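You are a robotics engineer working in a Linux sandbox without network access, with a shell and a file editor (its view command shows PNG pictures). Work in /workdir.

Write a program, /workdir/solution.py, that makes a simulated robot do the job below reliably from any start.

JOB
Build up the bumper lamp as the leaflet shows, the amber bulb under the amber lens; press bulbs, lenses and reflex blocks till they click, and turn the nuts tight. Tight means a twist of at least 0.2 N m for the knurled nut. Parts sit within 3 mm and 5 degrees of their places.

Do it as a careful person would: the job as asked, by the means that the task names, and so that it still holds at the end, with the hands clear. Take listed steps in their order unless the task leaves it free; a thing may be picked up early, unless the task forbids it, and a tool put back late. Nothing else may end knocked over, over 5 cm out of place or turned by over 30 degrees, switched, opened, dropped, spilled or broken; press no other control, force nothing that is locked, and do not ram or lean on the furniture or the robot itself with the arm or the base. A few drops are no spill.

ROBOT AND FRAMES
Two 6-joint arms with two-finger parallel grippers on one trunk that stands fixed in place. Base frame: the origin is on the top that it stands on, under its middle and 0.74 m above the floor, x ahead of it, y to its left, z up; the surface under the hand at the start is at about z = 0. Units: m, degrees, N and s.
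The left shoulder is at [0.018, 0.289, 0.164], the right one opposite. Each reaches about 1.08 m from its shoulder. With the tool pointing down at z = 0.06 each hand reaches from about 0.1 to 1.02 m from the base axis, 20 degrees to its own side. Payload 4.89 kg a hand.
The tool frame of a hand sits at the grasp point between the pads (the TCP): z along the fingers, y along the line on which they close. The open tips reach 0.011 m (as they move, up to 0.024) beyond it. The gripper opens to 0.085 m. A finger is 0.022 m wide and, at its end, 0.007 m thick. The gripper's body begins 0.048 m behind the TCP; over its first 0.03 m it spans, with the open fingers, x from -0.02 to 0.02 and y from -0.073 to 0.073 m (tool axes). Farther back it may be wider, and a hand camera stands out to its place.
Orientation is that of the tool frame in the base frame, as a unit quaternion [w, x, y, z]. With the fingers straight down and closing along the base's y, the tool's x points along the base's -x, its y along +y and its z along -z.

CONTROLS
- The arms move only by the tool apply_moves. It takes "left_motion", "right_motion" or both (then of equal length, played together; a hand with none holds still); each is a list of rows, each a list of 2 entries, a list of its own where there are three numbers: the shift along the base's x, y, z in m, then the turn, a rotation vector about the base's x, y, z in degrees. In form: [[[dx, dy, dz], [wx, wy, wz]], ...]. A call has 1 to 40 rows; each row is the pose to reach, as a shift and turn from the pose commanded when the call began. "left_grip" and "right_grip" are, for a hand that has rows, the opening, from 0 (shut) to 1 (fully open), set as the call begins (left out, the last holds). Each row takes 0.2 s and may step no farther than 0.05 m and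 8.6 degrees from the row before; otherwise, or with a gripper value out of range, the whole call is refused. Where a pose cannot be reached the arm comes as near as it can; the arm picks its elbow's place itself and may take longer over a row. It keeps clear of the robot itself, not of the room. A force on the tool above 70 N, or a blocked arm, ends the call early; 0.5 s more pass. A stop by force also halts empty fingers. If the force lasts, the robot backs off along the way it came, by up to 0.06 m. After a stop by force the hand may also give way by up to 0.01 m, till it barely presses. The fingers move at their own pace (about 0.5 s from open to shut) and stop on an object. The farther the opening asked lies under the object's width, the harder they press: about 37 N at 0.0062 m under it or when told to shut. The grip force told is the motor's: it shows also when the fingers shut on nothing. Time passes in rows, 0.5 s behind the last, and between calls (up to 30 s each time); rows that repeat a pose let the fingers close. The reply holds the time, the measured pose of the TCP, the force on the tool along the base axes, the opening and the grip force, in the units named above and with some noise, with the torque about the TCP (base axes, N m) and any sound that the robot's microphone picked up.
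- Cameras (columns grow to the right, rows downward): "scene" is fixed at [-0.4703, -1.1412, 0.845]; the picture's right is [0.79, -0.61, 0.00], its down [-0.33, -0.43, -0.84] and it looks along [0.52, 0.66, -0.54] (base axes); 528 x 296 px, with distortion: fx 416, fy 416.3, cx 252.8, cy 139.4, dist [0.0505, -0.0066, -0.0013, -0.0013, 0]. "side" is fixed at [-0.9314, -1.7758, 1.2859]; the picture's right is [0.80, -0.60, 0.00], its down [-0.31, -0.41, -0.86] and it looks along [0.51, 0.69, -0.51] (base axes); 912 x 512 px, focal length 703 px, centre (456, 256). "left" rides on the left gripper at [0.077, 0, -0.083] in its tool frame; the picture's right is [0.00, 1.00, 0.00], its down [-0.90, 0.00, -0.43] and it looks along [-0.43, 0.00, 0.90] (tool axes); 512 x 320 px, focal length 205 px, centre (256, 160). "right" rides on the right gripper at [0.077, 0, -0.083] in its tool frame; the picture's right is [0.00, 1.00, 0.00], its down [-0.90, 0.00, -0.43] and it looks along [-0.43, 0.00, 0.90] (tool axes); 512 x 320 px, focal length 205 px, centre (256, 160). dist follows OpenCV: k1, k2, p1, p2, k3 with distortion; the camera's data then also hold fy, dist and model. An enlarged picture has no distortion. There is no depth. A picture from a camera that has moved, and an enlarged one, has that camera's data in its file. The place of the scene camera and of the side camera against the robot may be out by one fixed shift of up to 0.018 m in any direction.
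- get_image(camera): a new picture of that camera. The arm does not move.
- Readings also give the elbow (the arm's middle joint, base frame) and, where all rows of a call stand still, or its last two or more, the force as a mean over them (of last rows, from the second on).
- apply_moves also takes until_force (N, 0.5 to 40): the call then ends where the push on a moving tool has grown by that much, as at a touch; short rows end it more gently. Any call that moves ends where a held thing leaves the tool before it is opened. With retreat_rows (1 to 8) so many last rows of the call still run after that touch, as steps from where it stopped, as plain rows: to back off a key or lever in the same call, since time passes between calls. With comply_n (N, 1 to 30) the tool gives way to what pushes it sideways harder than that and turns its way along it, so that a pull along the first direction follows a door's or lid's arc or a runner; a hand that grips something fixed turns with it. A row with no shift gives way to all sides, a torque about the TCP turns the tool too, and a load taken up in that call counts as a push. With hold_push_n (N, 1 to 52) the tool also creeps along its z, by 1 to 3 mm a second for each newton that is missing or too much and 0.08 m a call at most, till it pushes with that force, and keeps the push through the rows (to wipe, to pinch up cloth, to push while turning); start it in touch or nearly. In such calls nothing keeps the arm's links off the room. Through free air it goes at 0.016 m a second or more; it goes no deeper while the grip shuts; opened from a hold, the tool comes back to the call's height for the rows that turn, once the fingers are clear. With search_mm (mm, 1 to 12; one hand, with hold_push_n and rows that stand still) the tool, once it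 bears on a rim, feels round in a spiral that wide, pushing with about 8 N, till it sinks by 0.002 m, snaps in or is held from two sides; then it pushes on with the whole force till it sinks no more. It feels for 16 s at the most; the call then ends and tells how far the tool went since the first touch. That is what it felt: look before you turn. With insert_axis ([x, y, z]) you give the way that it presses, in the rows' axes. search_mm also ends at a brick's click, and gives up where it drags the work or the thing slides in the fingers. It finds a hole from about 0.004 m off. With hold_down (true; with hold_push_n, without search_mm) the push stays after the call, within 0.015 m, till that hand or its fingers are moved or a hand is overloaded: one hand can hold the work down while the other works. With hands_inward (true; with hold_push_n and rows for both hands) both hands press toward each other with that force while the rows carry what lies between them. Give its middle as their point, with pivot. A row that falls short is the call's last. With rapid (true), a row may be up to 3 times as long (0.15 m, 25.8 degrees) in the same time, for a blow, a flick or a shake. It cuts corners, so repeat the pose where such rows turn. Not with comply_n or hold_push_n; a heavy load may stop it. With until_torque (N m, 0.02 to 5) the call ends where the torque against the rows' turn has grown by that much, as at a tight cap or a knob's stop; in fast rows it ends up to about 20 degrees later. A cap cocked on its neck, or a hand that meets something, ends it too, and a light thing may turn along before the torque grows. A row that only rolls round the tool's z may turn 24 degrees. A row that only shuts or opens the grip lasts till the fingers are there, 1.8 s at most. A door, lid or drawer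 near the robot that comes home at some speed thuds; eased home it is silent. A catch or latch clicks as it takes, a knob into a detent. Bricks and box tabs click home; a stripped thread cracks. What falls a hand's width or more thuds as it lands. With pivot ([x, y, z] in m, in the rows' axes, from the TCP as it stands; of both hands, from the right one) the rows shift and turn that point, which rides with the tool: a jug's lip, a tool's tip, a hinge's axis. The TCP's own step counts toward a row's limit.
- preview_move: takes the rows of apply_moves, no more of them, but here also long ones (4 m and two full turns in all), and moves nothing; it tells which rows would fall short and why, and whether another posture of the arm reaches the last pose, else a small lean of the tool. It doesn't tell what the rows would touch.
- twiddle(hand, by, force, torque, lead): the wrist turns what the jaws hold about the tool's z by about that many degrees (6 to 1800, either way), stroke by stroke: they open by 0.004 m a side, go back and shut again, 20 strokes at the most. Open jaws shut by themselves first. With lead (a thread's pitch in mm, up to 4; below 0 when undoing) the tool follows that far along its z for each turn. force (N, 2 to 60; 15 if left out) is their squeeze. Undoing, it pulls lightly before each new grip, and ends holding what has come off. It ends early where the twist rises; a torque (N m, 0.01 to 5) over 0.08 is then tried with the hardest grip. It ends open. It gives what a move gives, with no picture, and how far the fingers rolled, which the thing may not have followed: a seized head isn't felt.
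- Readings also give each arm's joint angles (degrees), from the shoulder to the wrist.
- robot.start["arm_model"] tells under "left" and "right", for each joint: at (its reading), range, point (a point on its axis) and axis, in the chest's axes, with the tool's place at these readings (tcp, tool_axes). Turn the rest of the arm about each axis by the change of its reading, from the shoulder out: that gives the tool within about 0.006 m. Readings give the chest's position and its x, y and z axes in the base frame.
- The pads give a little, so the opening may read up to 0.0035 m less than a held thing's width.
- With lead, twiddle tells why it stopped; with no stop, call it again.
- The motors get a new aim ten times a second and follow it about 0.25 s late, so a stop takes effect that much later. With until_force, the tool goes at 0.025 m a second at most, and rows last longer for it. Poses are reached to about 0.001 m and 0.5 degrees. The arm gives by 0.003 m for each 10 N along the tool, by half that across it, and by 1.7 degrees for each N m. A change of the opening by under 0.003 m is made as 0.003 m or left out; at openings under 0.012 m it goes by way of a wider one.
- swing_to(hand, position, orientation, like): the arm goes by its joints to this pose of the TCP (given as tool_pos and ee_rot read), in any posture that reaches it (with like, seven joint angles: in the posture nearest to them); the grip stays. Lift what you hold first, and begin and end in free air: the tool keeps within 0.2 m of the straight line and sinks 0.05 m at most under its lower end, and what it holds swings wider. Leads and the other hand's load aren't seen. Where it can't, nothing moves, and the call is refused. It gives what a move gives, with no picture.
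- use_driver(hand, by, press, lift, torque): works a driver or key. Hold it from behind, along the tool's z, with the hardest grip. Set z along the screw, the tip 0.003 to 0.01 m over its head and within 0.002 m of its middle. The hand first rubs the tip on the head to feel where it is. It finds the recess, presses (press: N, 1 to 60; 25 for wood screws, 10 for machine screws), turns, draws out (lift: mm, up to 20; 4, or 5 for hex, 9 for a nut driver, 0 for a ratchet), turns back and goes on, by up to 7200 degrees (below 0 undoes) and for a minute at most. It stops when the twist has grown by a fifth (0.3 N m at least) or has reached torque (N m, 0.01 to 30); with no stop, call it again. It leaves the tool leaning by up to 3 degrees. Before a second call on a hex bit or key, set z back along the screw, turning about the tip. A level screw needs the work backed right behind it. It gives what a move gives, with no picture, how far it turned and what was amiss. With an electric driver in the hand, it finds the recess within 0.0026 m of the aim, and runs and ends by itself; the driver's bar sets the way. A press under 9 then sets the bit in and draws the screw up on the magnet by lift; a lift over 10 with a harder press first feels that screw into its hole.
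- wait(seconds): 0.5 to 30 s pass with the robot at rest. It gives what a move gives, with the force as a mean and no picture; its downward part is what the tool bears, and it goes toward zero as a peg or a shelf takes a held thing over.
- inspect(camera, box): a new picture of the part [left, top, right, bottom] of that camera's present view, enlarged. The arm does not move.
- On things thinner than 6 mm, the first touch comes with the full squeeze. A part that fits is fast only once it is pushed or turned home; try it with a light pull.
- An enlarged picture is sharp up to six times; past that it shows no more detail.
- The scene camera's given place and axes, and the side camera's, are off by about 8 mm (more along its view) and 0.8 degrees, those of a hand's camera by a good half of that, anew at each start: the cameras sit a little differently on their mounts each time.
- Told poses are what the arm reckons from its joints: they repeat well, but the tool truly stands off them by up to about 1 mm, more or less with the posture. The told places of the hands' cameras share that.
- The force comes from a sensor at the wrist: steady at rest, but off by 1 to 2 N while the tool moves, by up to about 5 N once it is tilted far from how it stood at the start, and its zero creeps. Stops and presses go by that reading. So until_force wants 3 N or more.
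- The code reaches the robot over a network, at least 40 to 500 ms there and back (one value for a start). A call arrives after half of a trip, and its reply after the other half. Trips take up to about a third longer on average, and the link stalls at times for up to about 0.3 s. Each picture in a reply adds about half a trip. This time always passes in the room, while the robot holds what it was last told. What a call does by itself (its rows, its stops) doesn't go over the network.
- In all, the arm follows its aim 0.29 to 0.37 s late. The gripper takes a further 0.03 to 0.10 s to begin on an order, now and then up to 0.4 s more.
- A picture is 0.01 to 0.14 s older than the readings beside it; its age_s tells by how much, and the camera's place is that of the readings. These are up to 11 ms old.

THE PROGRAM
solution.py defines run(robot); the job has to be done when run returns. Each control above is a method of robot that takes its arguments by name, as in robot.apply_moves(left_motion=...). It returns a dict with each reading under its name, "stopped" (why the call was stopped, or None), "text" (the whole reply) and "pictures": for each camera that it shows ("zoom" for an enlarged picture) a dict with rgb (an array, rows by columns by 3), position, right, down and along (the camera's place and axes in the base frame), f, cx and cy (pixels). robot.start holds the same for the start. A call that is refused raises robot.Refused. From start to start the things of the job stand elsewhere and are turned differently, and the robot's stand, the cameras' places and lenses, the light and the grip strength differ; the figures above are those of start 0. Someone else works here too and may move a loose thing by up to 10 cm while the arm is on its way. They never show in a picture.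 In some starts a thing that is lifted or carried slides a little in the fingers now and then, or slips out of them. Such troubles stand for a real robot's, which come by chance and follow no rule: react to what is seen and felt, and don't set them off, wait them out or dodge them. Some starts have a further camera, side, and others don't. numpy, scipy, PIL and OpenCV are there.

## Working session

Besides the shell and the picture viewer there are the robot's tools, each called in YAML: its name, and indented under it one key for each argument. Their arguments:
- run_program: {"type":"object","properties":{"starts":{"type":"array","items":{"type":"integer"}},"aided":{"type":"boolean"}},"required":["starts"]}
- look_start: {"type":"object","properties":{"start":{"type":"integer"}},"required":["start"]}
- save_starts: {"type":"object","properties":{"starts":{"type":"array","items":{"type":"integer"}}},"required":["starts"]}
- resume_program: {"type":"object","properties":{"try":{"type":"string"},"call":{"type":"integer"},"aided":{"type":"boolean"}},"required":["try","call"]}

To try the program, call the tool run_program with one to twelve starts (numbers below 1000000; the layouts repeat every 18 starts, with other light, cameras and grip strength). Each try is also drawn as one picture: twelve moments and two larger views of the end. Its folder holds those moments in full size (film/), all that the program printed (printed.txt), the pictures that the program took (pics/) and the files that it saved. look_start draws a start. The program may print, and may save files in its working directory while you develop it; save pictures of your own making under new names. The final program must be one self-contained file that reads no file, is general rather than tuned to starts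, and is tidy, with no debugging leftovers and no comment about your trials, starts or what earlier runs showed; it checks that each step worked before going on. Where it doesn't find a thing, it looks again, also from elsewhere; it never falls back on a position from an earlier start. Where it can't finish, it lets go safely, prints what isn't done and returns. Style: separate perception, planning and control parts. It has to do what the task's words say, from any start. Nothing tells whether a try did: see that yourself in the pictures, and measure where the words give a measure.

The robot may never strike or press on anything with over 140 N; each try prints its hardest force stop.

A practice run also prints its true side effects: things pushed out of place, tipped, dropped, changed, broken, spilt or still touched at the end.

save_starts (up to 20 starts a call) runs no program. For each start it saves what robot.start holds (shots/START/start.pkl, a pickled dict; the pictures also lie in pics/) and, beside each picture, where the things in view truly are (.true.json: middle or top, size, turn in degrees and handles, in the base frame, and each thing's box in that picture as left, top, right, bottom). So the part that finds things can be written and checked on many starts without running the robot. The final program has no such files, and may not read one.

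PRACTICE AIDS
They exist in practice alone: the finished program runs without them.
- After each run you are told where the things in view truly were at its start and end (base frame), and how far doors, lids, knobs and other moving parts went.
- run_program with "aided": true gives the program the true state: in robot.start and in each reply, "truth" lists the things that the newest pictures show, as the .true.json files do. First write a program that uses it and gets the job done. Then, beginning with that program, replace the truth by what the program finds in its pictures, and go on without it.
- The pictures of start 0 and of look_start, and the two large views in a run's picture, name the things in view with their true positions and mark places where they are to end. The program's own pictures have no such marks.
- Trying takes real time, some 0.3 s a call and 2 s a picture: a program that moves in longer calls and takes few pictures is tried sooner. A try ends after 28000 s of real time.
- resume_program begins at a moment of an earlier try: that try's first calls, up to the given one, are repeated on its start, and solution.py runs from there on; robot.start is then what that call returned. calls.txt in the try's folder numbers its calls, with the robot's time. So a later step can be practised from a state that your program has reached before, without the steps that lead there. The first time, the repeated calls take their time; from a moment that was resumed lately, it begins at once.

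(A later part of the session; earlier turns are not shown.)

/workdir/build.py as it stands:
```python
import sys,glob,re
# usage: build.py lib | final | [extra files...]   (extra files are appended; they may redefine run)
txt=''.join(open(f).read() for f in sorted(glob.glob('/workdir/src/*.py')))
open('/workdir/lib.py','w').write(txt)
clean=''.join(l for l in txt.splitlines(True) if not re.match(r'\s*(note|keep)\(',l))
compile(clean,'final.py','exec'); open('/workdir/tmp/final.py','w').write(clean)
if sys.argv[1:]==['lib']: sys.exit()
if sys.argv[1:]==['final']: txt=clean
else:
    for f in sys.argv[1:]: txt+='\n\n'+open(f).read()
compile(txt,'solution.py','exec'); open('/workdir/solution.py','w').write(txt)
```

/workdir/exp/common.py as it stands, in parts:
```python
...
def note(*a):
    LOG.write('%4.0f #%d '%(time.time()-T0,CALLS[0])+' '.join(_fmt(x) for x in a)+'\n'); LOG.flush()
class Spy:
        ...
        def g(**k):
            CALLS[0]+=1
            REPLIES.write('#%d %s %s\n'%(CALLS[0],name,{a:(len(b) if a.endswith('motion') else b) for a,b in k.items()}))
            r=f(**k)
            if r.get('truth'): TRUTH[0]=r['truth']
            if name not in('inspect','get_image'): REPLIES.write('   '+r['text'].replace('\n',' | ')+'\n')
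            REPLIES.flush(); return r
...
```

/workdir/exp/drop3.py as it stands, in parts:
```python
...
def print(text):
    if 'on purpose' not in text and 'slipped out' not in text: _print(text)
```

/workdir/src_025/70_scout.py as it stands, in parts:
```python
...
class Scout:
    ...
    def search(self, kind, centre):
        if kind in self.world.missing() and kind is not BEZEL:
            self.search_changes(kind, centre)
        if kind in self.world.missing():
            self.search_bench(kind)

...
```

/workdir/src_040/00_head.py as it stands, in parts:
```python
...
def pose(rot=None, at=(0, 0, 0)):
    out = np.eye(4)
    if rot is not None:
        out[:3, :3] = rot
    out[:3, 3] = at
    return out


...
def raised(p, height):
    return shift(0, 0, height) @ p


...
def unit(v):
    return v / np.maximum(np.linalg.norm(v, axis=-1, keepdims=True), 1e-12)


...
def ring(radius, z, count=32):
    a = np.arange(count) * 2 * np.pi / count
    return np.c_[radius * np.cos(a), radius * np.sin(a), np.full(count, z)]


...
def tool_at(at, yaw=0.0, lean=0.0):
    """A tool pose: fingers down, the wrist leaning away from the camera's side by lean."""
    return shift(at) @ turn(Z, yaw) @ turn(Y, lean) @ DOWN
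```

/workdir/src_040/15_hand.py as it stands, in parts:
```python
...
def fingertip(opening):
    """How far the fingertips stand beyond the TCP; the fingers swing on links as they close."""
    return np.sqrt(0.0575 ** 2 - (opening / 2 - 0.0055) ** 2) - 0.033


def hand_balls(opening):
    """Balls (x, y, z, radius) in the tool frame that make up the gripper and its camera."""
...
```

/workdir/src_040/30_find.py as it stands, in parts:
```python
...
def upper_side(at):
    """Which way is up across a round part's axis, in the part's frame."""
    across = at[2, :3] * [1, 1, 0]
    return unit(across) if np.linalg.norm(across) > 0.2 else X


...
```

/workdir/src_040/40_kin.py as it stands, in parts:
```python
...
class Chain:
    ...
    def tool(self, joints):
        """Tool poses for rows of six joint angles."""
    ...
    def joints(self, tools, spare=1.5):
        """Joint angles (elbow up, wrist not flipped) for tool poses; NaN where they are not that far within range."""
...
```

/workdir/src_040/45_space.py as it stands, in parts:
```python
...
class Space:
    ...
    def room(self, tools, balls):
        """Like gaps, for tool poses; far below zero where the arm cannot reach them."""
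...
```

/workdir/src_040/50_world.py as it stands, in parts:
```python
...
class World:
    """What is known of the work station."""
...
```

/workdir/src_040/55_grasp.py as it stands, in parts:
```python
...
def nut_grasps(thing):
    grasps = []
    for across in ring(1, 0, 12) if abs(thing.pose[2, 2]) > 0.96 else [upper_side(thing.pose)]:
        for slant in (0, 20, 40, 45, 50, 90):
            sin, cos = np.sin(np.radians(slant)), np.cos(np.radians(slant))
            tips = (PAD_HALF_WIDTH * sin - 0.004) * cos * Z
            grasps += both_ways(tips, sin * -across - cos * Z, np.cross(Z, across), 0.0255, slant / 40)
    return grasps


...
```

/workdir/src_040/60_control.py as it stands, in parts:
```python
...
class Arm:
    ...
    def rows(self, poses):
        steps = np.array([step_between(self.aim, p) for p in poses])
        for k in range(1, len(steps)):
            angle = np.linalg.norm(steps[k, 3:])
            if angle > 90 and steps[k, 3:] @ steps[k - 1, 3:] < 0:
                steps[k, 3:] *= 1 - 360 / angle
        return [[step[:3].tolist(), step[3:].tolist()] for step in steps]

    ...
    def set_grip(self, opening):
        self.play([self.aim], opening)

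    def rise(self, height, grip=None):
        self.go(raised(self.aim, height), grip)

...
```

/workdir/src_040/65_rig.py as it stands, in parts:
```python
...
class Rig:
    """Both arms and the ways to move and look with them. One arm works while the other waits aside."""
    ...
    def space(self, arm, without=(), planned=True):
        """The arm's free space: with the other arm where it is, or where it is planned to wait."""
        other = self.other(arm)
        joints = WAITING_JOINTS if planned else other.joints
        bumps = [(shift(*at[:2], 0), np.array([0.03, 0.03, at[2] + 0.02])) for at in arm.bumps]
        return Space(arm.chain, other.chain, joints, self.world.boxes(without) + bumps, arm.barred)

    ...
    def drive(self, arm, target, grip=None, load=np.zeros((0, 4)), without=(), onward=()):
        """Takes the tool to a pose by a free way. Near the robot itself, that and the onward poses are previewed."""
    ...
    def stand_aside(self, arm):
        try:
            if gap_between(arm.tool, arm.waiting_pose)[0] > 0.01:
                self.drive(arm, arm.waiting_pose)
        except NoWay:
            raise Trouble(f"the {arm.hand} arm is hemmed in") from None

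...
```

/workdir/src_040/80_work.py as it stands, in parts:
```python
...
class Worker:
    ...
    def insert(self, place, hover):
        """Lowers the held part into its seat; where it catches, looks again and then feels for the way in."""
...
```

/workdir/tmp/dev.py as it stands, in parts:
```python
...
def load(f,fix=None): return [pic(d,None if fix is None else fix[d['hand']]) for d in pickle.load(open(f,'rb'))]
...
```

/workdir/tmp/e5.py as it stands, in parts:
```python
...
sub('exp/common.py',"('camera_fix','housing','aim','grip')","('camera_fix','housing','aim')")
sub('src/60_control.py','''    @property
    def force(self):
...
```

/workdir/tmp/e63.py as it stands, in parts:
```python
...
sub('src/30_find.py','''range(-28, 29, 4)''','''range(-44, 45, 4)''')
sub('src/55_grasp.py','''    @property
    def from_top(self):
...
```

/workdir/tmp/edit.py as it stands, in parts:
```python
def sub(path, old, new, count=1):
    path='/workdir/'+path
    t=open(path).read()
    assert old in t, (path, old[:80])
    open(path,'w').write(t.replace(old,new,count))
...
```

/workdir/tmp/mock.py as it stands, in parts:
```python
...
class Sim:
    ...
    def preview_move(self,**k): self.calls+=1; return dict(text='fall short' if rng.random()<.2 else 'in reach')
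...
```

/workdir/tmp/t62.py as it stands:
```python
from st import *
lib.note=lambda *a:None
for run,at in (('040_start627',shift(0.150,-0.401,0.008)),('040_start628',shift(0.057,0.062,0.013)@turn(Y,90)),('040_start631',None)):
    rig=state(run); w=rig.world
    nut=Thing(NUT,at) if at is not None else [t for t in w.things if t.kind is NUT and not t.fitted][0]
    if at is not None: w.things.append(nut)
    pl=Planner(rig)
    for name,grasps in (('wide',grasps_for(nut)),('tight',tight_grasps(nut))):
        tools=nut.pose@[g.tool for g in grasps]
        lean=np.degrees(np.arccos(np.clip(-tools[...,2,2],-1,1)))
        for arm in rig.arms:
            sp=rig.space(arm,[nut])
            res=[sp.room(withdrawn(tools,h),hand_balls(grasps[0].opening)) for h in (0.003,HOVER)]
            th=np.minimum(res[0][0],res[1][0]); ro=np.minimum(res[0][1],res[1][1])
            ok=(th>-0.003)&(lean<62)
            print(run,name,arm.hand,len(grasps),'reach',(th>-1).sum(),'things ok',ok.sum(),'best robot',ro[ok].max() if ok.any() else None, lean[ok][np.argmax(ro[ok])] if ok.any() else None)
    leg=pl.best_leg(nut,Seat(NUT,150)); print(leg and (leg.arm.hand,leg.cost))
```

```bash
cd /workdir; cat src/70_scout.py
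```

```text
# ======================================================================================
# Control: looking about
# ======================================================================================

SURVEY_POSES = (((0.36, 0.14, 0.34, 0, 30), (0.42, 0.16, 0.34, 0, -3), (0.42, 0.56, 0.34, 0, -3),
                 (0.36, 0.62, 0.34, 0, 30), (0.22, 0.82, 0.33, 70, 22)),
                ((0.3, -0.05, 0.34, -30, 28), (0.36, 0.36, 0.34, -20, 15), (0.36, 0.76, 0.33, -30, 20),
                 (0.08, 0.8, 0.3, 80, 25)))
ACROSS_POSES = ((0.2, -0.28, 0.34, 0, 10), (0.36, -0.28, 0.34, 30, 20), (0.44, -0.36, 0.34, -120, -30))
HOUSING_VIEWS = ((0, 0), (0, 32), (55, 22), (-55, 22), (90, 35), (-90, 35), (0, -20), (30, 30), (-30, 30),
                 (120, 25), (-120, 25))
ALL_ROUND = [(yaw, pitch) for pitch in (22, 8, 35) for yaw in (0, 35, -35, 70, -70, 110, -110, 150, -150)]
PLAIN_FACE, PATTERNED_FACE = 0.0025, 0.012


def views_unlike(sights):
    """The directions to look from, those first that differ from the earlier lines of sight."""
    def likeness(direction):
        other = turn(Z, direction[0])[:3, :3] @ turn(Y, -direction[1])[:3, :3] @ -Z
        return -min([30] + [angle_between(other, sight) for sight in sights])

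    return sorted(ALL_ROUND, key=likeness)


class Scout:
    """Looks about with the hands' cameras and keeps the world up to date."""

    def __init__(self, rig):
        self.rig, self.world = rig, rig.world

    def wide_pictures(self, stations):
        """Wide pictures from those of the (arm, tool pose) stations that can be reached."""
        pictures = []
        for arm, tool in sorted(stations, key=lambda s: -gap_between(s[0].tool, s[0].waiting_pose)[0]):
            try:
                self.rig.travel(arm, tool, grip=FULL_OPENING)
            except Trouble:
                continue
            pictures.append(self.rig.picture(arm))
        return pictures

    def survey_pictures(self, poses):
        arms = self.rig.seeing_arms
        poses += ACROSS_POSES * (len(arms) == 1)
        return self.wide_pictures([(arm, arm.mirrored(*values)) for arm in arms for values in poses])

    def explore(self):
        """Finds the housing and the leaflet, calibrates the cameras, then finds all the rest."""
        world, pictures = self.world, []
        if not self.rig.seeing_arms:
            raise Trouble("neither hand's camera shows anything")
        for poses in SURVEY_POSES:
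            pictures += self.survey_pictures(poses)
            survey = Survey(pictures, world.bench())
            fits = [survey.find(kind, []) for kind in (HOUSING, LEAFLET)]
            if all(fit and fit.score > 0.4 for fit in fits):
                break
        else:
            raise Trouble("the housing or the leaflet was not found")
        world.housing, leaflet = Thing(HOUSING, fits[0].pose), Thing(LEAFLET, fits[1].pose)
        world.things = [world.housing, leaflet]
        world.unexplored = world.unexplored[1:] + [world.low_stock()]
        for arm in self.rig.seeing_arms[::-1]:
            self.calibrate(arm)
        for picture in pictures:
            picture.pose = picture.told @ self.rig.arm_of(picture).camera_fix
        survey = Survey(pictures, world.bench())
        closer = survey.find(LEAFLET, [world.housing])
        if closer and closer.score > 0.3:
            leaflet.pose = closer.pose
        for kind in (BEZEL,) + PROPS:
            self.add_large(survey, kind)
        self.identify(survey)
        world.unexplored = [] if world.loose(PARTS_BOX) else [world.low_stock()]
        world.first_pictures, world.first_things = pictures, [Thing(thing.kind, thing.pose) for thing in world.things]

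    def add_large(self, survey, kind):
        fit = survey.find(kind, self.world.things, [0.004, 0.004, 0.004, 2, 6, 5] if kind is BEZEL else ON_BENCH)
        note(kind.name, fit and (round(fit.score, 2), to_step(fit.pose)))
        if fit and fit.score > 0.3:
            self.world.things.append(Thing(kind, fit.pose))

    def calibrate(self, arm):
        housing, pictures = self.world.housing, []
        points = carry(housing.pose, rectangle(0.11, 0.045, 0.03))
        for tool in self.rig.viewpoints(arm, points, 0.24, HOUSING_VIEWS, [housing]):
            self.rig.travel(arm, tool)
            pictures.append(self.rig.picture(arm, carry(housing.pose, corners([0.125, 0.055, 0.015], 0.02 * Z))))
            if len(pictures) >= 6:
                fix, at, agreeing = camera_fix(pictures, housing.pose)
                note("calibration", arm.hand, to_step(fix), to_step(at), agreeing)
                keep("calibration", pictures)
                if agreeing >= 5:
                    arm.camera_fix, arm.housing, housing.pose = fix, at, at
                    for picture in pictures:
                        picture.pose = picture.told @ fix
                    self.world.bay_colours = strip_colours(pictures, at)
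                    note(self.world.bay_colours)
                    return
        raise Trouble(f"the {arm.hand} camera could not be calibrated")

    def go_and_see(self, points, distance, directions=ALL_ROUND, without=(), arms=None, share=0.85):
        """Takes a camera to where it shows that share of the points. Tells whether it got there."""
        middle = np.mean(points, axis=0)
        for arm in arms or sorted(self.rig.seeing_arms, key=lambda arm: np.linalg.norm(arm.tool[:2, 3] - middle[:2])):
            for tool in itertools.islice(self.rig.viewpoints(arm, points, distance, directions, without, share), 3):
                try:
                    self.rig.travel(arm, tool, grip=FULL_OPENING)
                    return True
                except Trouble:
                    continue
        return False

    def get_in_sight(self, spot, distance, directions):
        """Takes a camera to where it shows a spot: well if it can, else in part, else from afar."""
        points, flatter = spot + ring(0.012, 0.008, 8), [(yaw, pitch + 15) for yaw, pitch in directions]
        return (self.go_and_see(points, distance, directions)
                or self.go_and_see(points, distance, directions, share=0.45)
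                or self.go_and_see(points, 1.4 * distance, flatter, share=0.45))

    def identify(self, survey, centre=None):
        """Looks closely at the survey's spots, or at those round a centre, until no part is missing."""
        world, visited = self.world, []
        if BEZEL in world.missing():
            self.add_large(survey, BEZEL)
        while set(world.missing()) - {BEZEL}:
            spots = [spot for spot in survey.spots(world.things)
                     if not world.in_stock(spot) and all(np.linalg.norm(spot - other) > 0.015 for other in visited)
                     and (centre is None or np.linalg.norm(spot - centre) < 0.16)][:len(world.missing()) + 4]
            if not spots:
                return
            visited.append(next((spot for spot in spots if self.sees_well(spot)), spots[0]))
            self.examine(visited[-1])

    def sees_well(self, spot):
        arm = self.rig.working
        view = self.rig.view(arm, arm.joints)
        return (arm.sees and angle_between(view.eye - spot, Z) < 42 and arm.opening > FULL_OPENING - 0.005
                and view.shows(spot + ring(0.04, 0.01, 8), self.world.things).mean() > 0.9)

    def examine(self, spot, sought=None):
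        """Notes the part that lies at a spot. Where one look leaves doubt, or a kind is sought, it looks again."""
        world, pictures, guesses, best = self.world, [], [], None
        for distance, enough in ((0.32, 0.65), (0.25, 0.52), (0.25, 0.48)):
            directions = views_unlike([spot - picture.eye for picture in pictures])
            in_view = not pictures and self.sees_well(spot)
            if not in_view and not self.get_in_sight(spot, distance, directions):
                break
            pictures.append(self.rig.picture(self.rig.working, spot + corners([0.048, 0.048, 0.015])))
            find = recognise(pictures[-1], spot, world.small_kinds(), world.things, world.bench())
            note("spot", spot, find and (find.thing.kind.name, find.likeness, find.seen, find.thing.pose))
            keep("spot", pictures[-1:], spot=spot, sought=sought and sought.name, known=[(t.kind.name, t.pose) for t in world.things])
            if find and find.likeness > 0.33:
                guesses.append(find)
            if not guesses and not sought:
                return
            best = find if len(pictures) == 1 else cross_checked(guesses, pictures, world.things, world.bench())
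            note("cross", len(pictures), best and (best.thing.kind.name, best.likeness, best.seen, best.thing.pose))
            if best and best.seen > 0.75 and best.likeness > enough:
                return world.add(best.thing)
            if best and (best.likeness > 0.5 or not sought):
                spot = best.thing.at
        if len(pictures) > 1:
            kind = sought or likeliest(guesses).thing.kind
            best = likeliest([best, recognise_fallen(pictures, spot, kind, world.things, world.bench())])
        note("fallen", best and (best.thing.kind.name, best.likeness, best.seen, best.thing.pose))
        if best and best.likeness > 0.5:
            world.add(best.thing)
        elif guesses:
            world.unclear.append(spot)

    def find_again(self, thing, seat):
        """Looks for a part that is not where it was thought to be: near there first, then everywhere."""
        world, kind = self.world, thing.kind
        world.things.remove(thing)
        centre = on_top(thing.at, world.things, 0.005) + 0.012 * Z
        on_stud = Thing(NUT, raised(seat.poses(world.housing.pose)[0], THREAD_TURNS * THREAD_PITCH * MM))
        if kind is BEZEL:
            self.find_bezel(thing.pose)
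        elif kind is NUT and self.get_in_sight(on_stud.at, 0.25, ALL_ROUND) and self.is_seated(on_stud):
            world.add(on_stud)
        elif self.go_and_see(centre + ring(0.03, 0.02, 8), 0.36):
            self.identify(Survey([self.rig.picture(self.rig.working)], world.bench()), centre)
        self.search_changes(kind, centre)
        self.search_bench(kind)

    def find_bezel(self, last):
        """Looks for the bezel round its last pose and, unless it plainly lies there, all over the bench."""
        fit = self.bezel_near(last)
        if fit.merit < 0.8:
            rough = Survey(self.survey_pictures(SURVEY_POSES[0]), self.world.bench()).find(BEZEL, self.world.things)
            fit = best_fit([fit, self.bezel_near(rough.pose)]) if rough else fit
        if fit.merit > 0.4:
            self.world.add(Thing(BEZEL, fit.pose))

    def bezel_near(self, at):
        centre, pictures = on_top(at[:3, 3], self.world.things) + 0.012 * Z, []
        for _ in range(3):
            directions = views_unlike([centre - picture.eye for picture in pictures])
            if self.go_and_see(centre + ring(0.06, 0.04, 8), 0.36, directions):
                pictures.append(self.rig.picture(self.rig.working))
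        fit = fallen_bezel(pictures, at, self.world.things) if pictures else Fit(at)
        keep("bezel", pictures, last=at, known=[(t.kind.name, t.pose) for t in self.world.things])
        note("fallen bezel", (fit.score, fit.seen, fit.pose))
        return fit

    def search_changes(self, kind, centre):
        """Takes the first wide pictures anew, those nearest to a place first, and looks where they have changed."""
        world, pictures, visited = self.world, [], []
        if kind is BEZEL or kind not in world.missing():
            return
        order = sorted(world.first_pictures, key=lambda p: angle_between(centre - p.eye, p.pose[:3, 2] - Z)
                       + 40 * (1 - p.shows(centre + ring(0.05, 0, 12)).mean()))
        for group in (order[:3], order[3:]):
            pictures += self.wide_pictures([(self.rig.arm_of(picture), picture.tool) for picture in group])
            earlier = [min(order, key=lambda old: np.dot(gap_between(old.pose, p.pose), [1, 0.01])) for p in pictures]
            spots = Survey(pictures, world.bench()).new_spots(kind, world.things, earlier, world.first_things)
            note("changes", spots)
            keep("change", pictures + earlier, kind=kind.name, centre=centre, known=[(t.kind.name, t.pose) for t in world.things], then=[(t.kind.name, t.pose) for t in world.first_things])
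            for spot in sorted(spots, key=lambda spot: np.linalg.norm(spot - centre))[:1] + spots[:3] + [centre]:
                if not world.in_stock(spot) and all(np.linalg.norm(spot - other) > 0.012 for other in visited):
                    visited.append(spot)
                    self.examine(spot, kind)
                if kind not in world.missing():
                    return

    def search_bench(self, kind):
        pictures = []
        for poses in SURVEY_POSES:
            if kind in self.world.missing():
                pictures += self.survey_pictures(poses)
                self.identify(Survey(pictures, self.world.bench()))

    def find_top(self, thing):
        """Tells a part's top from its bottom by the pattern on it, and turns its pose to match."""
        ripples = {}
        for end in (1, -1):
            facing = end * thing.pose[:3, 2]
            if facing[2] < -0.5 or ripples.get(1, 0) > PATTERNED_FACE:
                continue
            yaw = np.degrees(np.arctan2(-facing[1], -facing[0]))
            sideways = [(yaw + side, pitch) for side in (0, 25, -25, 45, -45) for pitch in (45, 35)]
            face = face_points(thing, end, 0.008).reshape(-1, 3)
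            if self.go_and_see(face, 0.2, ALL_ROUND if facing[2] > 0.5 else sideways, [thing]):
                picture = self.rig.picture(self.rig.working, thing.corners(0.012))
                self.refit(thing, picture)
                ripples[end] = ripple(picture, thing, end)
                note("ripple", thing.kind.name, end, ripples[end])
                keep("end", [picture], kind=thing.kind.name, at=thing.pose, e=end)
        if ripples.get(-1, PLAIN_FACE) > ripples.get(1, PLAIN_FACE):
            thing.pose = thing.pose @ turn(Y, 180)
        thing.top_known = bool(ripples)

    def side_pictures(self, thing, arm):
        """A picture of a lying bulb from its side, if the arm can get one."""
        heading = np.degrees(np.arctan2(thing.pose[1, 2], thing.pose[0, 2]))
        directions = [(heading + side + off, pitch) for pitch in (48, 35) for off in (0, 25, -25) for side in (90, -90)]
        found = self.go_and_see(thing.skin()[::20], 0.18, directions, [thing], [arm])
        return [self.rig.picture(arm, thing.corners(0.012))] if found else []

    def refit(self, thing, picture, earlier=()):
        """Takes the pose of a loose part from a new picture, and from earlier ones where they agree with it."""
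        kind, others = thing.kind, self.world.others(thing)
        fit = settled_fit(kind, thing.pose, [picture], others)
        if fit.merit < 0.65:
            poses = [nudge(thing.pose, np.r_[0, 0, 0, yaw * Z]) for yaw in range(-15, 16, 5)]
            starts = scan_edges(kind.shape, poses, level_grid(0.01, 0.0015), [picture], [picture.open_pixels()], 2)
            fit = best_fit([fit] + [settled_fit(kind, at, [picture], others) for at in starts])
        keep("refit", [picture], kind=thing.kind.name, at=fit.pose, start=thing.pose, known=[(t.kind.name, t.pose) for t in others])
        note("refit", thing.kind.name, fit.score, fit.seen, step_between(thing.pose, fit.pose))
        if kind.pattern and fit.merit < 0.8:  # lenses and reflex blocks are nearly square from one side
            other = best_fit([flat_fit(kind, fit.pose @ turn(Y, side), [picture], others) for side in (90, -90)])
            if other.merit > max(0.7, fit.merit + 0.15):
                thing.pose, thing.top_known = other.pose, False
                raise Trouble(f"the {kind.name} lies otherwise than it seemed")
        if fit.merit < 0.42:
            raise Lost(thing, "is not where it was")
        if earlier:
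            joint = settled_fit(kind, fit.pose, [*earlier, picture], others)
            keep("side", earlier, kind=thing.kind.name, at=joint.pose, start=fit.pose, known=[(t.kind.name, t.pose) for t in others])
            note("joint", joint.score, joint.seen, step_between(fit.pose, joint.pose))
            fit = joint if joint.merit > fit.merit - 0.2 else fit
        thing.pose = fit.pose

    def is_seated(self, thing):
        """Tells by a picture whether a part stands in its seat."""
        arm = self.rig.working
        home = self.rig.as_seen_by(arm, thing.pose)
        picture = self.rig.picture(arm, thing.corners(0.012))
        others = [other for other in self.world.others(thing) if other.fitted or other.kind is HOUSING]
        shape = NUT_TOP if thing.kind is NUT else thing.kind.shape.in_any_light()
        fit = fit_edges(shape, home, [picture], [0.0015, 0.0015, 0.002, 3, 3, 3], 3 * MM, others)
        keep("seated", [picture], kind=thing.kind.name, at=fit.pose, start=home, known=[(t.kind.name, t.pose) for t in others])
        note("seated", fit.score, fit.seen, step_between(home, fit.pose))
        far, angle = gap_between(home, fit.pose)
        return fit.score > 0.4 and far < 0.007 and angle < 8

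    def check_seat(self, thing):
        if not self.is_seated(thing):
            raise Lost(thing, "does not stand in its seat")

    def look_over(self):
        """Makes sure from above that the outer parts of the finished lamp still stand in their seats."""
        lamp = [self.world.housing] + [thing for thing in self.world.things if thing.fitted]
        outer = [thing for thing in lamp if thing.kind not in (HOUSING, REFLECTOR, *BULBS)]
        directions = [(yaw, pitch) for pitch in (0, 12, 25) for yaw in (0, 25, -25, 60, -60)]
        if self.go_and_see(np.array([thing.at for thing in outer]), 0.28, directions, lamp):
            for thing in outer:
                self.check_seat(thing)
```

```bash
cd /workdir; cat exp/selfcol.py | head -60; grep -n "preview" runs/040_start627/calls.txt | head -3; grep -n "preview" runs/040_start628/calls.txt | head -3;  grep -n "preview" runs/040_start631/calls.txt | head -3; grep "leg nut" runs/040_start627/log.txt | head -12 | cut -c1-160; grep "leg nut" runs/040_start631/log.txt | head -12 | cut -c1-160;
```

```text
def run(robot):
    import pickle,re
    rd=dict(robot.start); A={h:Arm(robot,h,rd) for h in HANDS}
    L,R=A['left'],A['right']
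    L.go(tool_at([0.4,0.6,0.35])); R.go(tool_at([0.42,-0.35,0.35]))
    rng=np.random.default_rng(1); out=[]
    sp=Space(R.chain,L.chain,L.joints,[]); balls=hand_balls(0.085)
    n=0
    while len(out)<220:
        kind=rng.choice(['own','own','other','mast'])
        c={'own':[0.06,-0.42],'other':[0.06,0.42],'mast':[0,0]}[kind]
        a=np.radians(rng.uniform(*{'own':(-110,110),'other':(-110,20),'mast':(-100,60)}[kind]))
        d=np.array([np.cos(a),np.sin(a),0]); z=rng.uniform(0.03,0.15)
        yaw=rng.uniform(-180,180); lean=rng.choice([0,0,rng.uniform(-45,45)])
        poses=[tool_at(np.r_[c,z]+d*r,yaw,lean) for r in np.linspace(0.34,0.06,36)]
        q=R.chain.joints(poses)
        if np.isnan(q[0,0]) or sp.gaps(q[0],balls)[1][0]<0.02: continue
        way=np.linspace(R.joints,q[0],5)[1:-1]
        if sp.gaps(np.linspace(R.joints,q[0],20),balls)[1].min()<0.02: continue
        ps=list(R.chain.tool(way))+poses
        try: t=robot.preview_move(right_motion=R.rows(ps))['text']
        except robot.Refused as e: print(e); continue
        out.append((kind,np.array(ps),t,L.joints))
    pickle.dump(out,open('selfcol.pkl','wb'))
565:565 1307.3 s preview_move
627:627 1520.4 s preview_move
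628:628 1530.0 s preview_move
406:406 969.2 s preview_move
407:407 970.4 s preview_move
472:472 1257.3 s preview_move
138:138 355.6 s preview_move
139:139 357.4 s preview_move
140:140 359.4 s preview_move
 944 #531 leg nut (right False 12.19 0.006 [0.0 0.0 20.0 0.0 180.0 0.0] [200.0 40.0 7.5 -0.0 0.0 151.4])
 958 #537 leg nut (right False 11.53 0.006 [-0.0 0.0 20.0 0.0 180.0 -0.0] [200.0 40.0 7.5 -0.0 -0.0 152.1])
 971 #544 leg nut (left True 1.976 0.006 [0.0 0.0 20.0 0.0 180.0 0.0] [248.1 -400.2 56.0 -0.1 0.2 -90.3])
 984 #554 leg nut (left True 1.233 0.006 [0.0 0.0 20.0 0.0 180.0 0.0] [248.1 -400.2 56.0 -0.1 0.2 -90.3])
1015 #568 leg nut (right False 13.07 0.006 [-0.0 -8.2 22.4 -116.4 -116.4 -20.5] [200.0 40.0 7.5 0.0 -0.0 30.9])
1035 #576 leg nut (right False 11.51 0.006 [-0.0 -8.2 22.4 -116.4 -116.4 -20.5] [200.0 40.0 7.5 0.0 -0.0 31.2])
1058 #583 leg nut (left True 1.976 0.006 [-0.0 0.0 20.0 155.9 -90.0 0.0] [248.1 -400.2 56.0 0.3 0.0 149.7])
1074 #593 leg nut (left True 1.233 0.006 [0.0 -0.0 20.0 155.9 -90.0 -0.0] [248.1 -400.2 56.0 0.3 0.0 149.7])
1154 #625 leg nut (left False 94.18 0.003 [18.4 0.0 24.3 -0.0 -140.0 -0.0] [200.0 40.0 7.5 -0.0 -0.0 60.8])
1174 #627 leg nut (left False 99.9 0.003 [18.4 0.0 24.3 169.1 0.0 -61.6] [200.0 40.0 7.5 -0.0 -0.0 60.8])
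1186 #628 leg nut (left False 124.4 0.003 [15.3 0.0 24.6 177.3 0.0 -31.3] [200.0 40.0 7.5 -0.0 -0.0 90.8])
1198 #629 leg nut (left False 172.4 0.003 [13.2 7.6 24.6 166.5 44.6 -29.4] [200.0 40.0 7.5 -0.0 -0.0 60.8])
 790 #451 leg nut (right True 1.032 0.006 [0.0 0.0 20.0 127.3 -127.3 -0.0] [250.0 1.2 56.2 0.1 -0.2 179.8])
 801 #460 leg nut (right True 0.3335 0.006 [-0.0 -0.0 20.0 127.3 -127.3 -0.0] [250.0 1.2 56.2 0.1 -0.2 179.8])
 860 #489 leg nut (left True 1.397 0.006 [-0.0 0.0 20.0 46.6 173.9 -0.0] [250.0 1.2 56.2 0.2 -0.1 119.8])
 869 #495 leg nut (left True 0.3306 0.006 [0.0 -0.0 20.0 46.6 173.9 0.0] [250.0 1.2 56.2 0.2 -0.1 119.8])
 978 #510 leg nut (left False 77 0.003 [-13.9 -0.1 28.0 -0.6 140.0 0.2] [200.0 -140.0 7.5 -0.0 -0.0 -150.0])
 982 #511 leg nut (left False 79.71 0.003 [-16.1 -0.1 27.0 -0.6 135.0 0.3] [200.0 -140.0 7.5 -0.0 -0.0 -150.0])
 987 #512 leg nut (left False 79.93 0.003 [-13.9 -0.1 28.0 -169.0 -0.8 -61.5] [200.0 -140.0 7.5 -0.0 -0.0 -90.0])
 991 #513 leg nut (left False 81.82 0.003 [-16.1 -0.1 27.0 -166.1 -0.8 -68.8] [200.0 -140.0 7.5 -0.0 -0.0 -90.0])
 994 #514 leg nut (left False 84.82 0.003 [-18.1 -0.2 25.7 -0.6 130.0 0.3] [200.0 -140.0 7.5 -0.0 -0.0 -150.0])
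 997 #515 leg nut (left False 86.72 0.003 [-18.1 -0.2 25.7 -162.9 -0.8 -76.0] [200.0 -140.0 7.5 -0.0 -0.0 -150.0])
1000 #516 leg nut (right False 199.5 0.003 [-13.9 -0.1 28.0 -0.6 140.0 0.2] [200.0 -140.0 7.5 0.0 0.0 150.0])
1005 #519 leg nut (right False 202.4 0.003 [-13.9 -0.1 28.0 -169.0 -0.8 -61.5] [200.0 -140.0 7.5 0.0 0.0 150.0])
```

```bash
cd /workdir; cat > exp/selfcol2.py <<'EOF'
def run(robot):
    import re
    rig=Rig(Spy(robot),World()); L,R=rig.arms
    for arm in rig.arms: arm.rise(max(0.0, 0.35 - arm.tool[2, 3]))
    rig.world.unexplored=[]
    rig.stand_aside(L)
    rig.drive(R,tool_at([0.35,-0.1,0.35]))
    out=[]
    for opening in (0.037,0.085,0.0):
        R.set_grip(opening)
        for kind,c,angles in (('own',[0.06,-0.42],(10,60)),('other',[0.06,0.42],(-30,)),('mast',[0,0],(0,-50))):
            for a in angles:
                for lean,off in [(0,0),(0,90),(20,0),(40,0),(50,0),(60,0),(70,0),(80,0),(60,40),(60,-40),(70,60),(70,-60),(70,90)]:
                    if opening!=0.037 and (lean,off) not in ((0,90),(40,0),(60,0),(70,60)): continue
                    d=np.array([np.cos(np.radians(a)),np.sin(np.radians(a)),0])
                    rs=np.linspace(0.14,0.05,31)
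                    for flip in (0,180):
                        # wrist leans outward along a+off
                        h=np.array([np.cos(np.radians(a+off)),np.sin(np.radians(a+off)),0])
                        z=-np.sin(np.radians(lean))*h-np.cos(np.radians(lean))*Z; y=np.cross(Z,h)*(1 if flip else -1)
                        rot=np.c_[np.cross(y,z),y,z]
                        if lean>45 and rot[2,0]<0: continue
                        poses=[pose(rot,np.r_[c,0.012]+d*r-fingertip(opening)*z) for r in rs]
                        first=[raised(poses[0],0.15),poses[0]]
                        q=R.chain.joints(first)
                        if np.isnan(q).any(): note(opening,kind,a,lean,off,flip,'unreach'); continue
                        way=np.linspace(R.joints,q[0],8)[1:]
                        ps=list(R.chain.tool(way))+poses
                        try: t=robot.preview_move(right_motion=R.rows(ps))['text']
                        except robot.Refused as e: note(e); continue
                        m=re.search(r'fall short: row ([\d, ]+)\(row \d+: ([^;]*);',t)
                        if not m: note(opening,kind,a,lean,off,flip,'all fine'); continue
                        k=int(m.group(1).split(',')[0])-1-7
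                        if k<0: note(opening,kind,a,lean,off,flip,'early',m.group(2)); continue
                        sp=rig.space(R); g=sp.room([poses[max(k-1,0)]],hand_balls(opening))
                        note(opening,kind,a,lean,off,flip,'r',round(rs[max(k-1,0)]*1000),m.group(2),'gap',round(g[1][0]*1000,1))
EOF
python3 build.py exp/common.py exp/selfcol2.py
```

```text
(no output)
```

run_program:
  starts: [0]

```text
start 0: the program ran to its end; ended at 57 s after 118 calls; force stops 0; side effects: none; picture: runs/041_start0/film.png
truly, at the start (base frame, m): chrome reflector middle [0.157, 0.263, 0.01], turned -166.0 degrees; chrome reflector middle [0.413, 0.12, 0.01], turned 53.0 degrees; lamp bezel middle [0.401, -0.132, 0.015], turned 93.0 degrees; amber bulb middle [0.123, 0.023, 0.01], turned -84.0 degrees; clear bulb middle [0.092, -0.191, 0.01], turned 85.0 degrees; clear bulb middle [0.397, 0.294, 0.01], turned -18.0 degrees; amber lamp lens middle [0.261, -0.672, 0.022], turned 151.0 degrees; red lamp lens middle [0.451, -0.424, 0.022], turned 88.0 degrees; white lamp lens middle [0.089, -0.272, 0.022], turned -62.0 degrees; red reflex block middle [0.493, -0.612, 0.013], turned 158.0 degrees; red reflex block middle [0.062, -0.575, 0.013], turned -34.0 degrees; knurled nut middle [0.29, -0.399, 0.008], turned 87.0 degrees; knurled nut middle [0.262, -0.556, 0.008], turned 104.0 degrees; parts box middle [0.645, -0.67, 0.05], turned -86.0 degrees; leaflet middle [0.607, -0.153, 0.133], turned -87.0 degrees; spray can middle [0.665, 0.41, 0.1], turned -96.0 degrees
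truly, at the end (base frame, m): chrome reflector middle [0.157, 0.263, 0.01], turned -166.0 degrees; chrome reflector middle [0.413, 0.12, 0.01], turned 53.0 degrees; lamp bezel middle [0.401, -0.132, 0.015], turned 93.0 degrees; amber bulb middle [0.123, 0.023, 0.01], turned -84.0 degrees; clear bulb middle [0.092, -0.191, 0.01], turned 85.0 degrees; clear bulb middle [0.397, 0.294, 0.01], turned -18.0 degrees; amber lamp lens middle [0.261, -0.672, 0.022], turned 151.0 degrees; red lamp lens middle [0.451, -0.424, 0.022], turned 88.0 degrees; white lamp lens middle [0.089, -0.272, 0.022], turned -62.0 degrees; red reflex block middle [0.493, -0.612, 0.013], turned 158.0 degrees; red reflex block middle [0.062, -0.575, 0.013], turned -34.0 degrees; knurled nut middle [0.29, -0.399, 0.008], turned 87.0 degrees; knurled nut middle [0.262, -0.556, 0.008], turned 104.0 degrees; bezel rest middle [0.37, -0.15, 0.006], turned -90.0 degrees; leaflet middle [0.607, -0.153, 0.133], turned -87.0 degrees; bulb stand middle [0.315, 0.17, 0.008], turned -90.0 degrees
```

```bash
cd /workdir; cut -d' ' -f4- runs/041_start0/log.txt | sed 's/the arm would meet the robot.s body/BODY/' | awk '{$1=$1};1' | cut -c1-70 | grep -v unreach | column -c 200
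```

```text
bash: column: command not found
```

```bash
cd /workdir; sed 's/^ *[0-9]* #[0-9]* //; s/the arm would meet the robot.s body/B/' runs/041_start0/log.txt | cut -c1-70 | grep -v unreach | paste - - - 
```

```text
0.037 own 10 20 0 0 r 137 B gap 1.4	0.037 own 10 20 0 180 r 140 B gap -26.8	0.037 own 10 40 0 0 r 95 B gap -13.7
0.037 own 10 40 0 180 r 95 B gap -16.3	0.037 own 10 50 0 180 r 92 B gap -15.3	0.037 own 10 60 0 180 r 86 B gap -19.7
0.037 own 10 70 0 180 r 77 B gap -27	0.037 own 10 80 0 180 r 59 B gap -42.8	0.037 own 10 60 40 180 r 92 B gap -28.8
0.037 own 10 60 -40 180 r 104 B gap -17.1	0.037 own 10 70 60 180 r 104 B gap -21.8	0.037 own 10 70 -60 180 early B
0.037 own 10 70 90 180 r 140 B gap -28.8	0.037 own 60 20 0 0 r 137 B gap 1.6	0.037 own 60 20 0 180 r 137 B gap -29.6
0.037 own 60 40 0 0 r 98 B gap -10.5	0.037 own 60 40 0 180 r 98 B gap -13.2	0.037 own 60 50 0 180 r 92 B gap -15.1
0.037 own 60 60 0 180 r 86 B gap -19.5	0.037 own 60 70 0 180 r 77 B gap -26.8	0.037 own 60 80 0 180 r 59 B gap -42.6
0.037 own 60 60 40 180 r 95 B gap -25.7	0.037 own 60 60 -40 180 r 101 B gap -19.9	0.037 own 60 70 60 180 r 140 B gap -16.8
0.037 own 60 70 -60 180 early B	0.037 own 60 70 90 180 r 137 B gap -28.1	0.037 other -30 0 0 0 r 134 the arm would meet the other arm gap -10.8
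0.037 other -30 0 0 180 r 140 the arm would meet the other arm gap -49	0.037 other -30 0 90 0 r 140 the arm would meet the other arm gap -15.	0.037 other -30 0 90 180 r 140 the arm would meet the other arm gap -1
0.037 other -30 20 0 0 r 101 B gap -4.2	0.037 other -30 20 0 180 r 128 the arm would meet the other arm gap -1	0.037 other -30 40 0 0 r 95 B gap -7.8
0.037 other -30 40 0 180 r 95 B gap -7.8	0.037 other -30 50 0 180 r 89 B gap -12.3	0.037 other -30 60 0 180 r 83 B gap -16.7
0.037 other -30 70 0 180 r 74 B gap -24	0.037 other -30 60 -40 180 r 101 B gap -14.2	0.037 other -30 70 -60 180 r 104 B gap -1000
0.037 mast 0 0 0 0 r 68 B gap -42	0.037 mast 0 0 0 180 r 104 B gap -27.9	0.037 mast 0 0 90 0 r 92 B gap -43
0.037 mast 0 0 90 180 r 92 B gap -43	0.037 mast 0 20 0 0 r 56 B gap -29.9	0.037 mast 0 20 0 180 r 56 B gap -29.9
0.037 mast 0 40 0 0 all fine	0.037 mast 0 40 0 180 all fine	0.037 mast 0 50 0 180 all fine
0.037 mast 0 60 0 180 all fine	0.037 mast 0 70 0 180 all fine	0.037 mast 0 80 0 180 all fine
0.037 mast 0 60 40 180 r 59 B gap -19.5	0.037 mast 0 60 -40 180 r 59 B gap -19.5	0.037 mast 0 70 60 180 r 65 B gap -19.1
0.037 mast 0 70 -60 180 r 113 B gap -10.5	0.037 mast 0 70 90 180 r 83 B gap -12.3	0.037 mast -50 0 0 0 r 68 B gap -24.7
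0.037 mast -50 0 0 180 r 107 B gap -26.8	0.037 mast -50 0 90 0 r 95 B gap -25.7	0.037 mast -50 0 90 180 r 92 B gap -27.8
0.037 mast -50 20 0 0 r 53 B gap -16.7	0.037 mast -50 20 0 180 r 56 B gap -26.7	0.037 mast -50 70 0 180 early B
0.037 mast -50 80 0 180 early B	0.037 mast -50 60 40 180 r 59 B gap -19.5	0.037 mast -50 70 60 180 r 65 B gap -19.1
0.037 mast -50 70 90 180 r 83 B gap -12.3	0.085 own 10 40 0 0 r 89 B gap -10.7	0.085 own 10 40 0 180 r 89 B gap -28.8
0.085 own 10 60 0 180 r 80 B gap -16.1	0.085 own 10 70 60 180 r 119 B gap -24.9	0.085 own 60 40 0 0 r 83 B gap -15.7
0.085 own 60 40 0 180 r 89 B gap -28.6	0.085 own 60 60 0 180 r 71 B gap -23.6	0.085 own 60 70 60 180 r 116 B gap -27.6
0.085 other -30 0 90 0 early the arm would meet the other arm	0.085 other -30 0 90 180 early the arm would meet the other arm	0.085 other -30 40 0 0 r 89 B gap -4.7
0.085 other -30 40 0 180 r 89 B gap -9.2	0.085 other -30 60 0 180 r 80 B gap -10.2	0.085 mast 0 0 90 0 r 110 B gap -42.9
0.085 mast 0 0 90 180 r 110 B gap -42.9	0.085 mast 0 40 0 0 all fine	0.085 mast 0 40 0 180 all fine
0.085 mast 0 60 0 180 all fine	0.085 mast 0 70 60 180 r 77 B gap -22.4	0.085 mast -50 0 90 0 r 110 B gap -23.1
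0.085 mast -50 0 90 180 r 110 B gap -23.1	0.085 mast -50 70 60 180 r 77 B gap -22.4	0 own 10 40 0 0 r 95 B gap -16.2
0 own 10 40 0 180 r 95 B gap -16.2	0 own 10 60 0 180 r 83 B gap -25.4	0 own 10 70 60 180 r 92 B gap -18.6
0 own 60 40 0 0 r 98 B gap -13	0 own 60 40 0 180 r 98 B gap -13	0 own 60 60 0 180 r 89 B gap -19.2
0 own 60 70 60 180 r 140 B gap -17.6	0 other -30 0 90 0 r 140 the arm would meet the other arm gap -15.4	0 other -30 0 90 180 r 140 the arm would meet the other arm gap -15.4
0 other -30 40 0 0 r 89 B gap -16.3	0 other -30 40 0 180 r 89 B gap -16.3	0 other -30 60 0 180 r 80 B gap -22.5
0 mast 0 0 90 0 r 89 B gap -43.8	0 mast 0 0 90 180 r 89 B gap -43.8	0 mast 0 40 0 0 r 53 B gap -17.2
0 mast 0 40 0 180 r 53 B gap -17.2	0 mast 0 60 0 180 all fine	0 mast 0 70 60 180 all fine
0 mast -50 0 90 0 r 92 B gap -26.3	0 mast -50 0 90 180 r 92 B gap -26.3	0 mast -50 70 60 180 all fine
```

```bash
cd /workdir; grep "leg nut" runs/040_start627/log.txt | sed -n '9,24p' | cut -c1-130; grep "fall short" runs/040_start627/replies.txt | sed 's/.*would fall short//' | cut -c1-100; grep "ADD nut" runs/040_start627/log.txt | tail -3; python3 - <<'EOF'
import pickle,glob
s=pickle.load(open('/workdir/runs/040_start627/state_531.pkl','rb'))
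print(s['start']['chest position'],s['start']['arm_model']['right']['point'][0])
EOF
```

```text
1154 #625 leg nut (left False 94.18 0.003 [18.4 0.0 24.3 -0.0 -140.0 -0.0] [200.0 40.0 7.5 -0.0 -0.0 60.8])
1174 #627 leg nut (left False 99.9 0.003 [18.4 0.0 24.3 169.1 0.0 -61.6] [200.0 40.0 7.5 -0.0 -0.0 60.8])
1186 #628 leg nut (left False 124.4 0.003 [15.3 0.0 24.6 177.3 0.0 -31.3] [200.0 40.0 7.5 -0.0 -0.0 90.8])
1198 #629 leg nut (left False 172.4 0.003 [13.2 7.6 24.6 166.5 44.6 -29.4] [200.0 40.0 7.5 -0.0 -0.0 60.8])
1205 #630 leg nut (left False 206.8 0.003 [16.1 0.0 27.0 -0.0 -135.0 -0.0] [200.0 40.0 7.5 -0.0 -0.0 60.8])
1211 #631 leg nut (right False 241.3 0.003 [18.4 0.0 24.3 169.1 0.0 -61.6] [200.0 40.0 7.5 -0.0 0.0 -29.2])
1217 #632 leg nut (right False 458.6 0.003 [16.1 0.0 27.0 -0.0 -135.0 -0.0] [200.0 40.0 7.5 -0.0 0.0 -59.2])
1224 #633 leg nut (left False 544.4 0.003 [7.6 13.2 24.6 145.6 84.0 -25.7] [200.0 40.0 7.5 -0.0 -0.0 30.8])
1231 #634 leg nut (right False 739.8 0.003 [21.1 -12.2 18.8 -151.2 40.5 62.6] [200.0 40.0 7.5 -0.0 -0.0 0.8])
1233 #635 leg nut None
1262 #647 leg nut (left False 74.23 0.003 [18.4 0.0 24.3 -0.0 -140.0 -0.0] [200.0 40.0 7.5 -0.0 0.0 62.4])
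1275 #649 leg nut (left False 77.05 0.003 [18.4 0.0 24.3 169.1 0.0 -61.6] [200.0 40.0 7.5 -0.0 0.0 62.4])
1284 #650 leg nut (left False 166.3 0.003 [16.1 0.0 27.0 -0.0 -135.0 -0.0] [200.0 40.0 7.5 -0.0 0.0 62.4])
1293 #651 leg nut (right False 569.5 0.003 [19.8 -11.4 20.5 -154.8 41.5 56.3] [200.0 40.0 7.5 0.0 0.0 2.4])
1301 #652 leg nut (right False 590.3 0.003 [18.4 0.0 24.3 -0.0 -140.0 -0.0] [200.0 40.0 7.5 0.0 0.0 -87.6])
1308 #653 leg nut (left False 647 0.003 [9.2 15.9 24.3 71.6 -124.0 26.1] [200.0 40.0 7.5 0.0 0.0 2.4])
: row 40 (row 40: the arm would meet the robot's body; short by 0.049 m and 0.0 degrees; no clear po
: row 35, 36, 37, 38, 39, 40 (row 35: joint 6 at its end (1 is at the shoulder); short by 0.022 m an
: row 35, 36, 37, 38, 39, 40 (row 35: joint 6 at its end (1 is at the shoulder); short by 0.021 m an
: row 38, 39, 40 (row 38: joint 6 at its end (1 is at the shoulder); short by 0.025 m and 119.0 degr
: row 40 (row 40: the arm would meet the robot's body; short by 0.049 m and 0.0 degrees; no clear po
: row 18, 19, 20 (row 18: the arm would meet the robot's body; short by 0.03 m and 6.0 degrees; no c
: row 22, 23 (row 22: the arm would meet the robot's body; short by 0.011 m and 3.0 degrees; no clea
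: row 39, 40 (row 39: the arm would meet the other arm; short by 0.016 m and 3.0 degrees; no clear p
: row 18, 19 (row 18: the arm would meet the robot's body; short by 0.029 m and 6.0 degrees; no clea
: row 40 (row 40: the arm would meet the robot's body; short by 0.048 m and 0.0 degrees; no clear po
: row 35, 36, 37, 38, 39, 40 (row 35: joint 6 at its end (1 is at the shoulder); short by 0.023 m an
: row 40 (row 40: the arm would meet the robot's body; short by 0.047 m and 0.0 degrees; no clear po
: row 16, 17, 18, 19 (row 16: the arm would meet the robot's body; short by 0.01 m and 2.0 degrees; 
: row 21, 22, 23 (row 21: the arm would meet the robot's body; short by 0.004 m and 1.0 degrees; no 
: row 39, 40 (row 39: the arm would meet the robot's body; short by 0.023 m and 2.0 degrees; no clea
1387 #702 ADD nut [149.9 -400.8 7.7 -0.0 -0.0 1.6] [0.0006333 -0.0005382 1] (knurled nut [-0.1499 0.151 -0.3475] 29 0)
1405 #714 ADD nut [149.7 -400.8 7.7 -0.0 -0.0 1.0] [0.0007541 -0.0007343 1] (knurled nut [-0.2933 0.2354 -0.3336] 29 0)
1424 #726 ADD nut [149.7 -400.6 7.7 -0.0 -0.0 1.9] [0.0007798 -0.0006954 1] (knurled nut [-0.272 0.3908 -0.3308] 29 0)
[0.0001, -0.0, 0.1639] [0.06, -0.42, 0.0]
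```

```bash
cd /workdir; cat tmp/edit.py; python3 - <<'EOF'
import sys; sys.path.insert(0,'/workdir/tmp')
from edit import *
sub('src/60_control.py','''        for k in range(1, len(steps)):
            angle = np.linalg.norm(steps[k, 3:])
            if angle > 90 and steps[k, 3:] @ steps[k - 1, 3:] < 0:
                steps[k, 3:] *= 1 - 360 / angle
''','''        for before, step in zip(steps[:, 3:], steps[1:, 3:]):  # a turn may go on past half a circle
            step[:] = min((step + whole * unit(step) for whole in (0, -360, 360)),
                          key=lambda same: np.linalg.norm(same - before))
''')
sub('src/55_grasp.py','''    grasps = []
    for across in ring(1, 0, 12) if abs(thing.pose[2, 2]) > 0.96 else [upper_side(thing.pose)]:
        for slant in (0, 20, 40, 45, 50, 90):
''','''    flat, grasps = abs(thing.pose[2, 2]) > 0.96, []
    for across in ring(1, 0, 12) if flat else [upper_side(thing.pose)]:
        for slant in (0, 20, 40, 45, 50, 60, 90) + (() if flat else (30, 125, 140, 150)):
''')
EOF
grep "ADD nut" runs/040_start628/log.txt | tail -2;  grep "ADD nut" runs/040_start631/log.txt | tail -2; grep -n "def upper_side" -A8 src/*.py; grep -n "def laid_flat" -A14 src/*.py; grep -n "^NUT\b" -B1 -A4 src/10_shape.py; python3 build.py lib; cd tmp; python3 t62.py
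```

```text
def sub(path, old, new, count=1):
    path='/workdir/'+path
    t=open(path).read()
    assert old in t, (path, old[:80])
    open(path,'w').write(t.replace(old,new,count))
def between(path, start, end, new):
    path='/workdir/'+path
    t=open(path).read(); a=t.index(start); b=t.index(end,a) if end else len(t)
    open(path,'w').write(t[:a]+new+t[b:])
1279 #589 ADD nut [57.2 61.5 12.9 -88.1 56.1 90.0] [-0.9994 0.0345 0.0003222] (knurled nut [0.201 -0.458 0.9317] 27 90)
1308 #600 ADD nut [57.1 61.6 13.0 -86.2 62.3 94.6] [-0.9885 0.1511 4.364e-05] (knurled nut [0.1118 -0.3798 0.955] 27 90)
1499 #714 ADD nut [135.4 -370.2 13.4 122.9 -7.7 -122.7] [-0.9904 0.138 -0.0003092] (knurled nut [0.3512 0.783 1.409] 91 90)
1547 #734 ADD nut [135.5 -370.2 13.4 2.2 89.9 3.4] [-0.9981 0.06237 0.00145] (knurled nut [0.55 0.8012 1.391] 91 90)
src/30_find.py:162:def upper_side(at):
src/30_find.py-163-    """Which way is up across a round part's axis, in the part's frame."""
src/30_find.py-164-    across = at[2, :3] * [1, 1, 0]
src/30_find.py-165-    return unit(across) if np.linalg.norm(across) > 0.2 else X
src/30_find.py-166-
src/30_find.py-167-
src/30_find.py-168-def laid_flat(kind, at):
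src/30_find.py-169-    """A pose with its lean taken out, as if the part lay alone on the bench at the origin."""
src/30_find.py-170-    up = at[2, :3]
src/30_find.py:168:def laid_flat(kind, at):
src/30_find.py-169-    """A pose with its lean taken out, as if the part lay alone on the bench at the origin."""
src/30_find.py-170-    up = at[2, :3]
src/30_find.py-171-    if kind in BULBS or (kind is NUT and abs(up[2]) < 0.7):
src/30_find.py-172-        side, height = upper_side(at), kind.half[0]
src/30_find.py-173-    else:
src/30_find.py-174-        side = np.eye(3)[np.argmax(np.abs(up))] * np.sign(up)
src/30_find.py-175-        height = np.abs(side) @ kind.half
src/30_find.py-176-    level = Rotation.align_vectors([Z], [at[:3, :3] @ side])[0].as_matrix()
src/30_find.py-177-    return pose(level @ at[:3, :3], height * Z)
src/30_find.py-178-
src/30_find.py-179-
src/30_find.py-180-def lies_flat(thing):
src/30_find.py-181-    rest = laid_flat(thing.kind, thing.pose)
src/30_find.py-182-    lean = gap_between(thing.pose, rest)[1]
040_start627 wide left 168 reach 102 things ok 71 best robot -0.01452756928520122 40.00000000000001
040_start627 wide right 168 reach 50 things ok 17 best robot -0.02052756928520128 40.00000000000001
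040_start627 tight left 864 reach 588 things ok 422 best robot -0.007591446905812571 40.00000000000001
040_start627 tight right 864 reach 241 things ok 100 best robot -0.01359144690581269 40.00000000000001
('left', np.float64(84.47781988662496))
040_start628 wide left 22 reach 21 things ok 13 best robot -0.006891021960204052 49.999999999999986
040_start628 wide right 22 reach 21 things ok 13 best robot -0.006891021960204094 49.999999999999986
040_start628 tight left 108 reach 108 things ok 79 best robot -0.0014421277624787811 49.999999999999986
040_start628 tight right 108 reach 108 things ok 79 best robot -0.0014421277624787811 49.999999999999986
('left', np.float64(34.54128228052865))
040_start631 wide left 22 reach 20 things ok 16 best robot -0.019353167891804447 60.00033654808093
040_start631 wide right 22 reach 11 things ok 9 best robot -0.02535316789180448 60.00033654808093
040_start631 tight left 108 reach 108 things ok 96 best robot -0.012394367764472078 60.00033654808093
040_start631 tight right 108 reach 54 things ok 54 best robot -0.018394367764471918 60.00033654808093
('left', np.float64(77.0006561717101))
```

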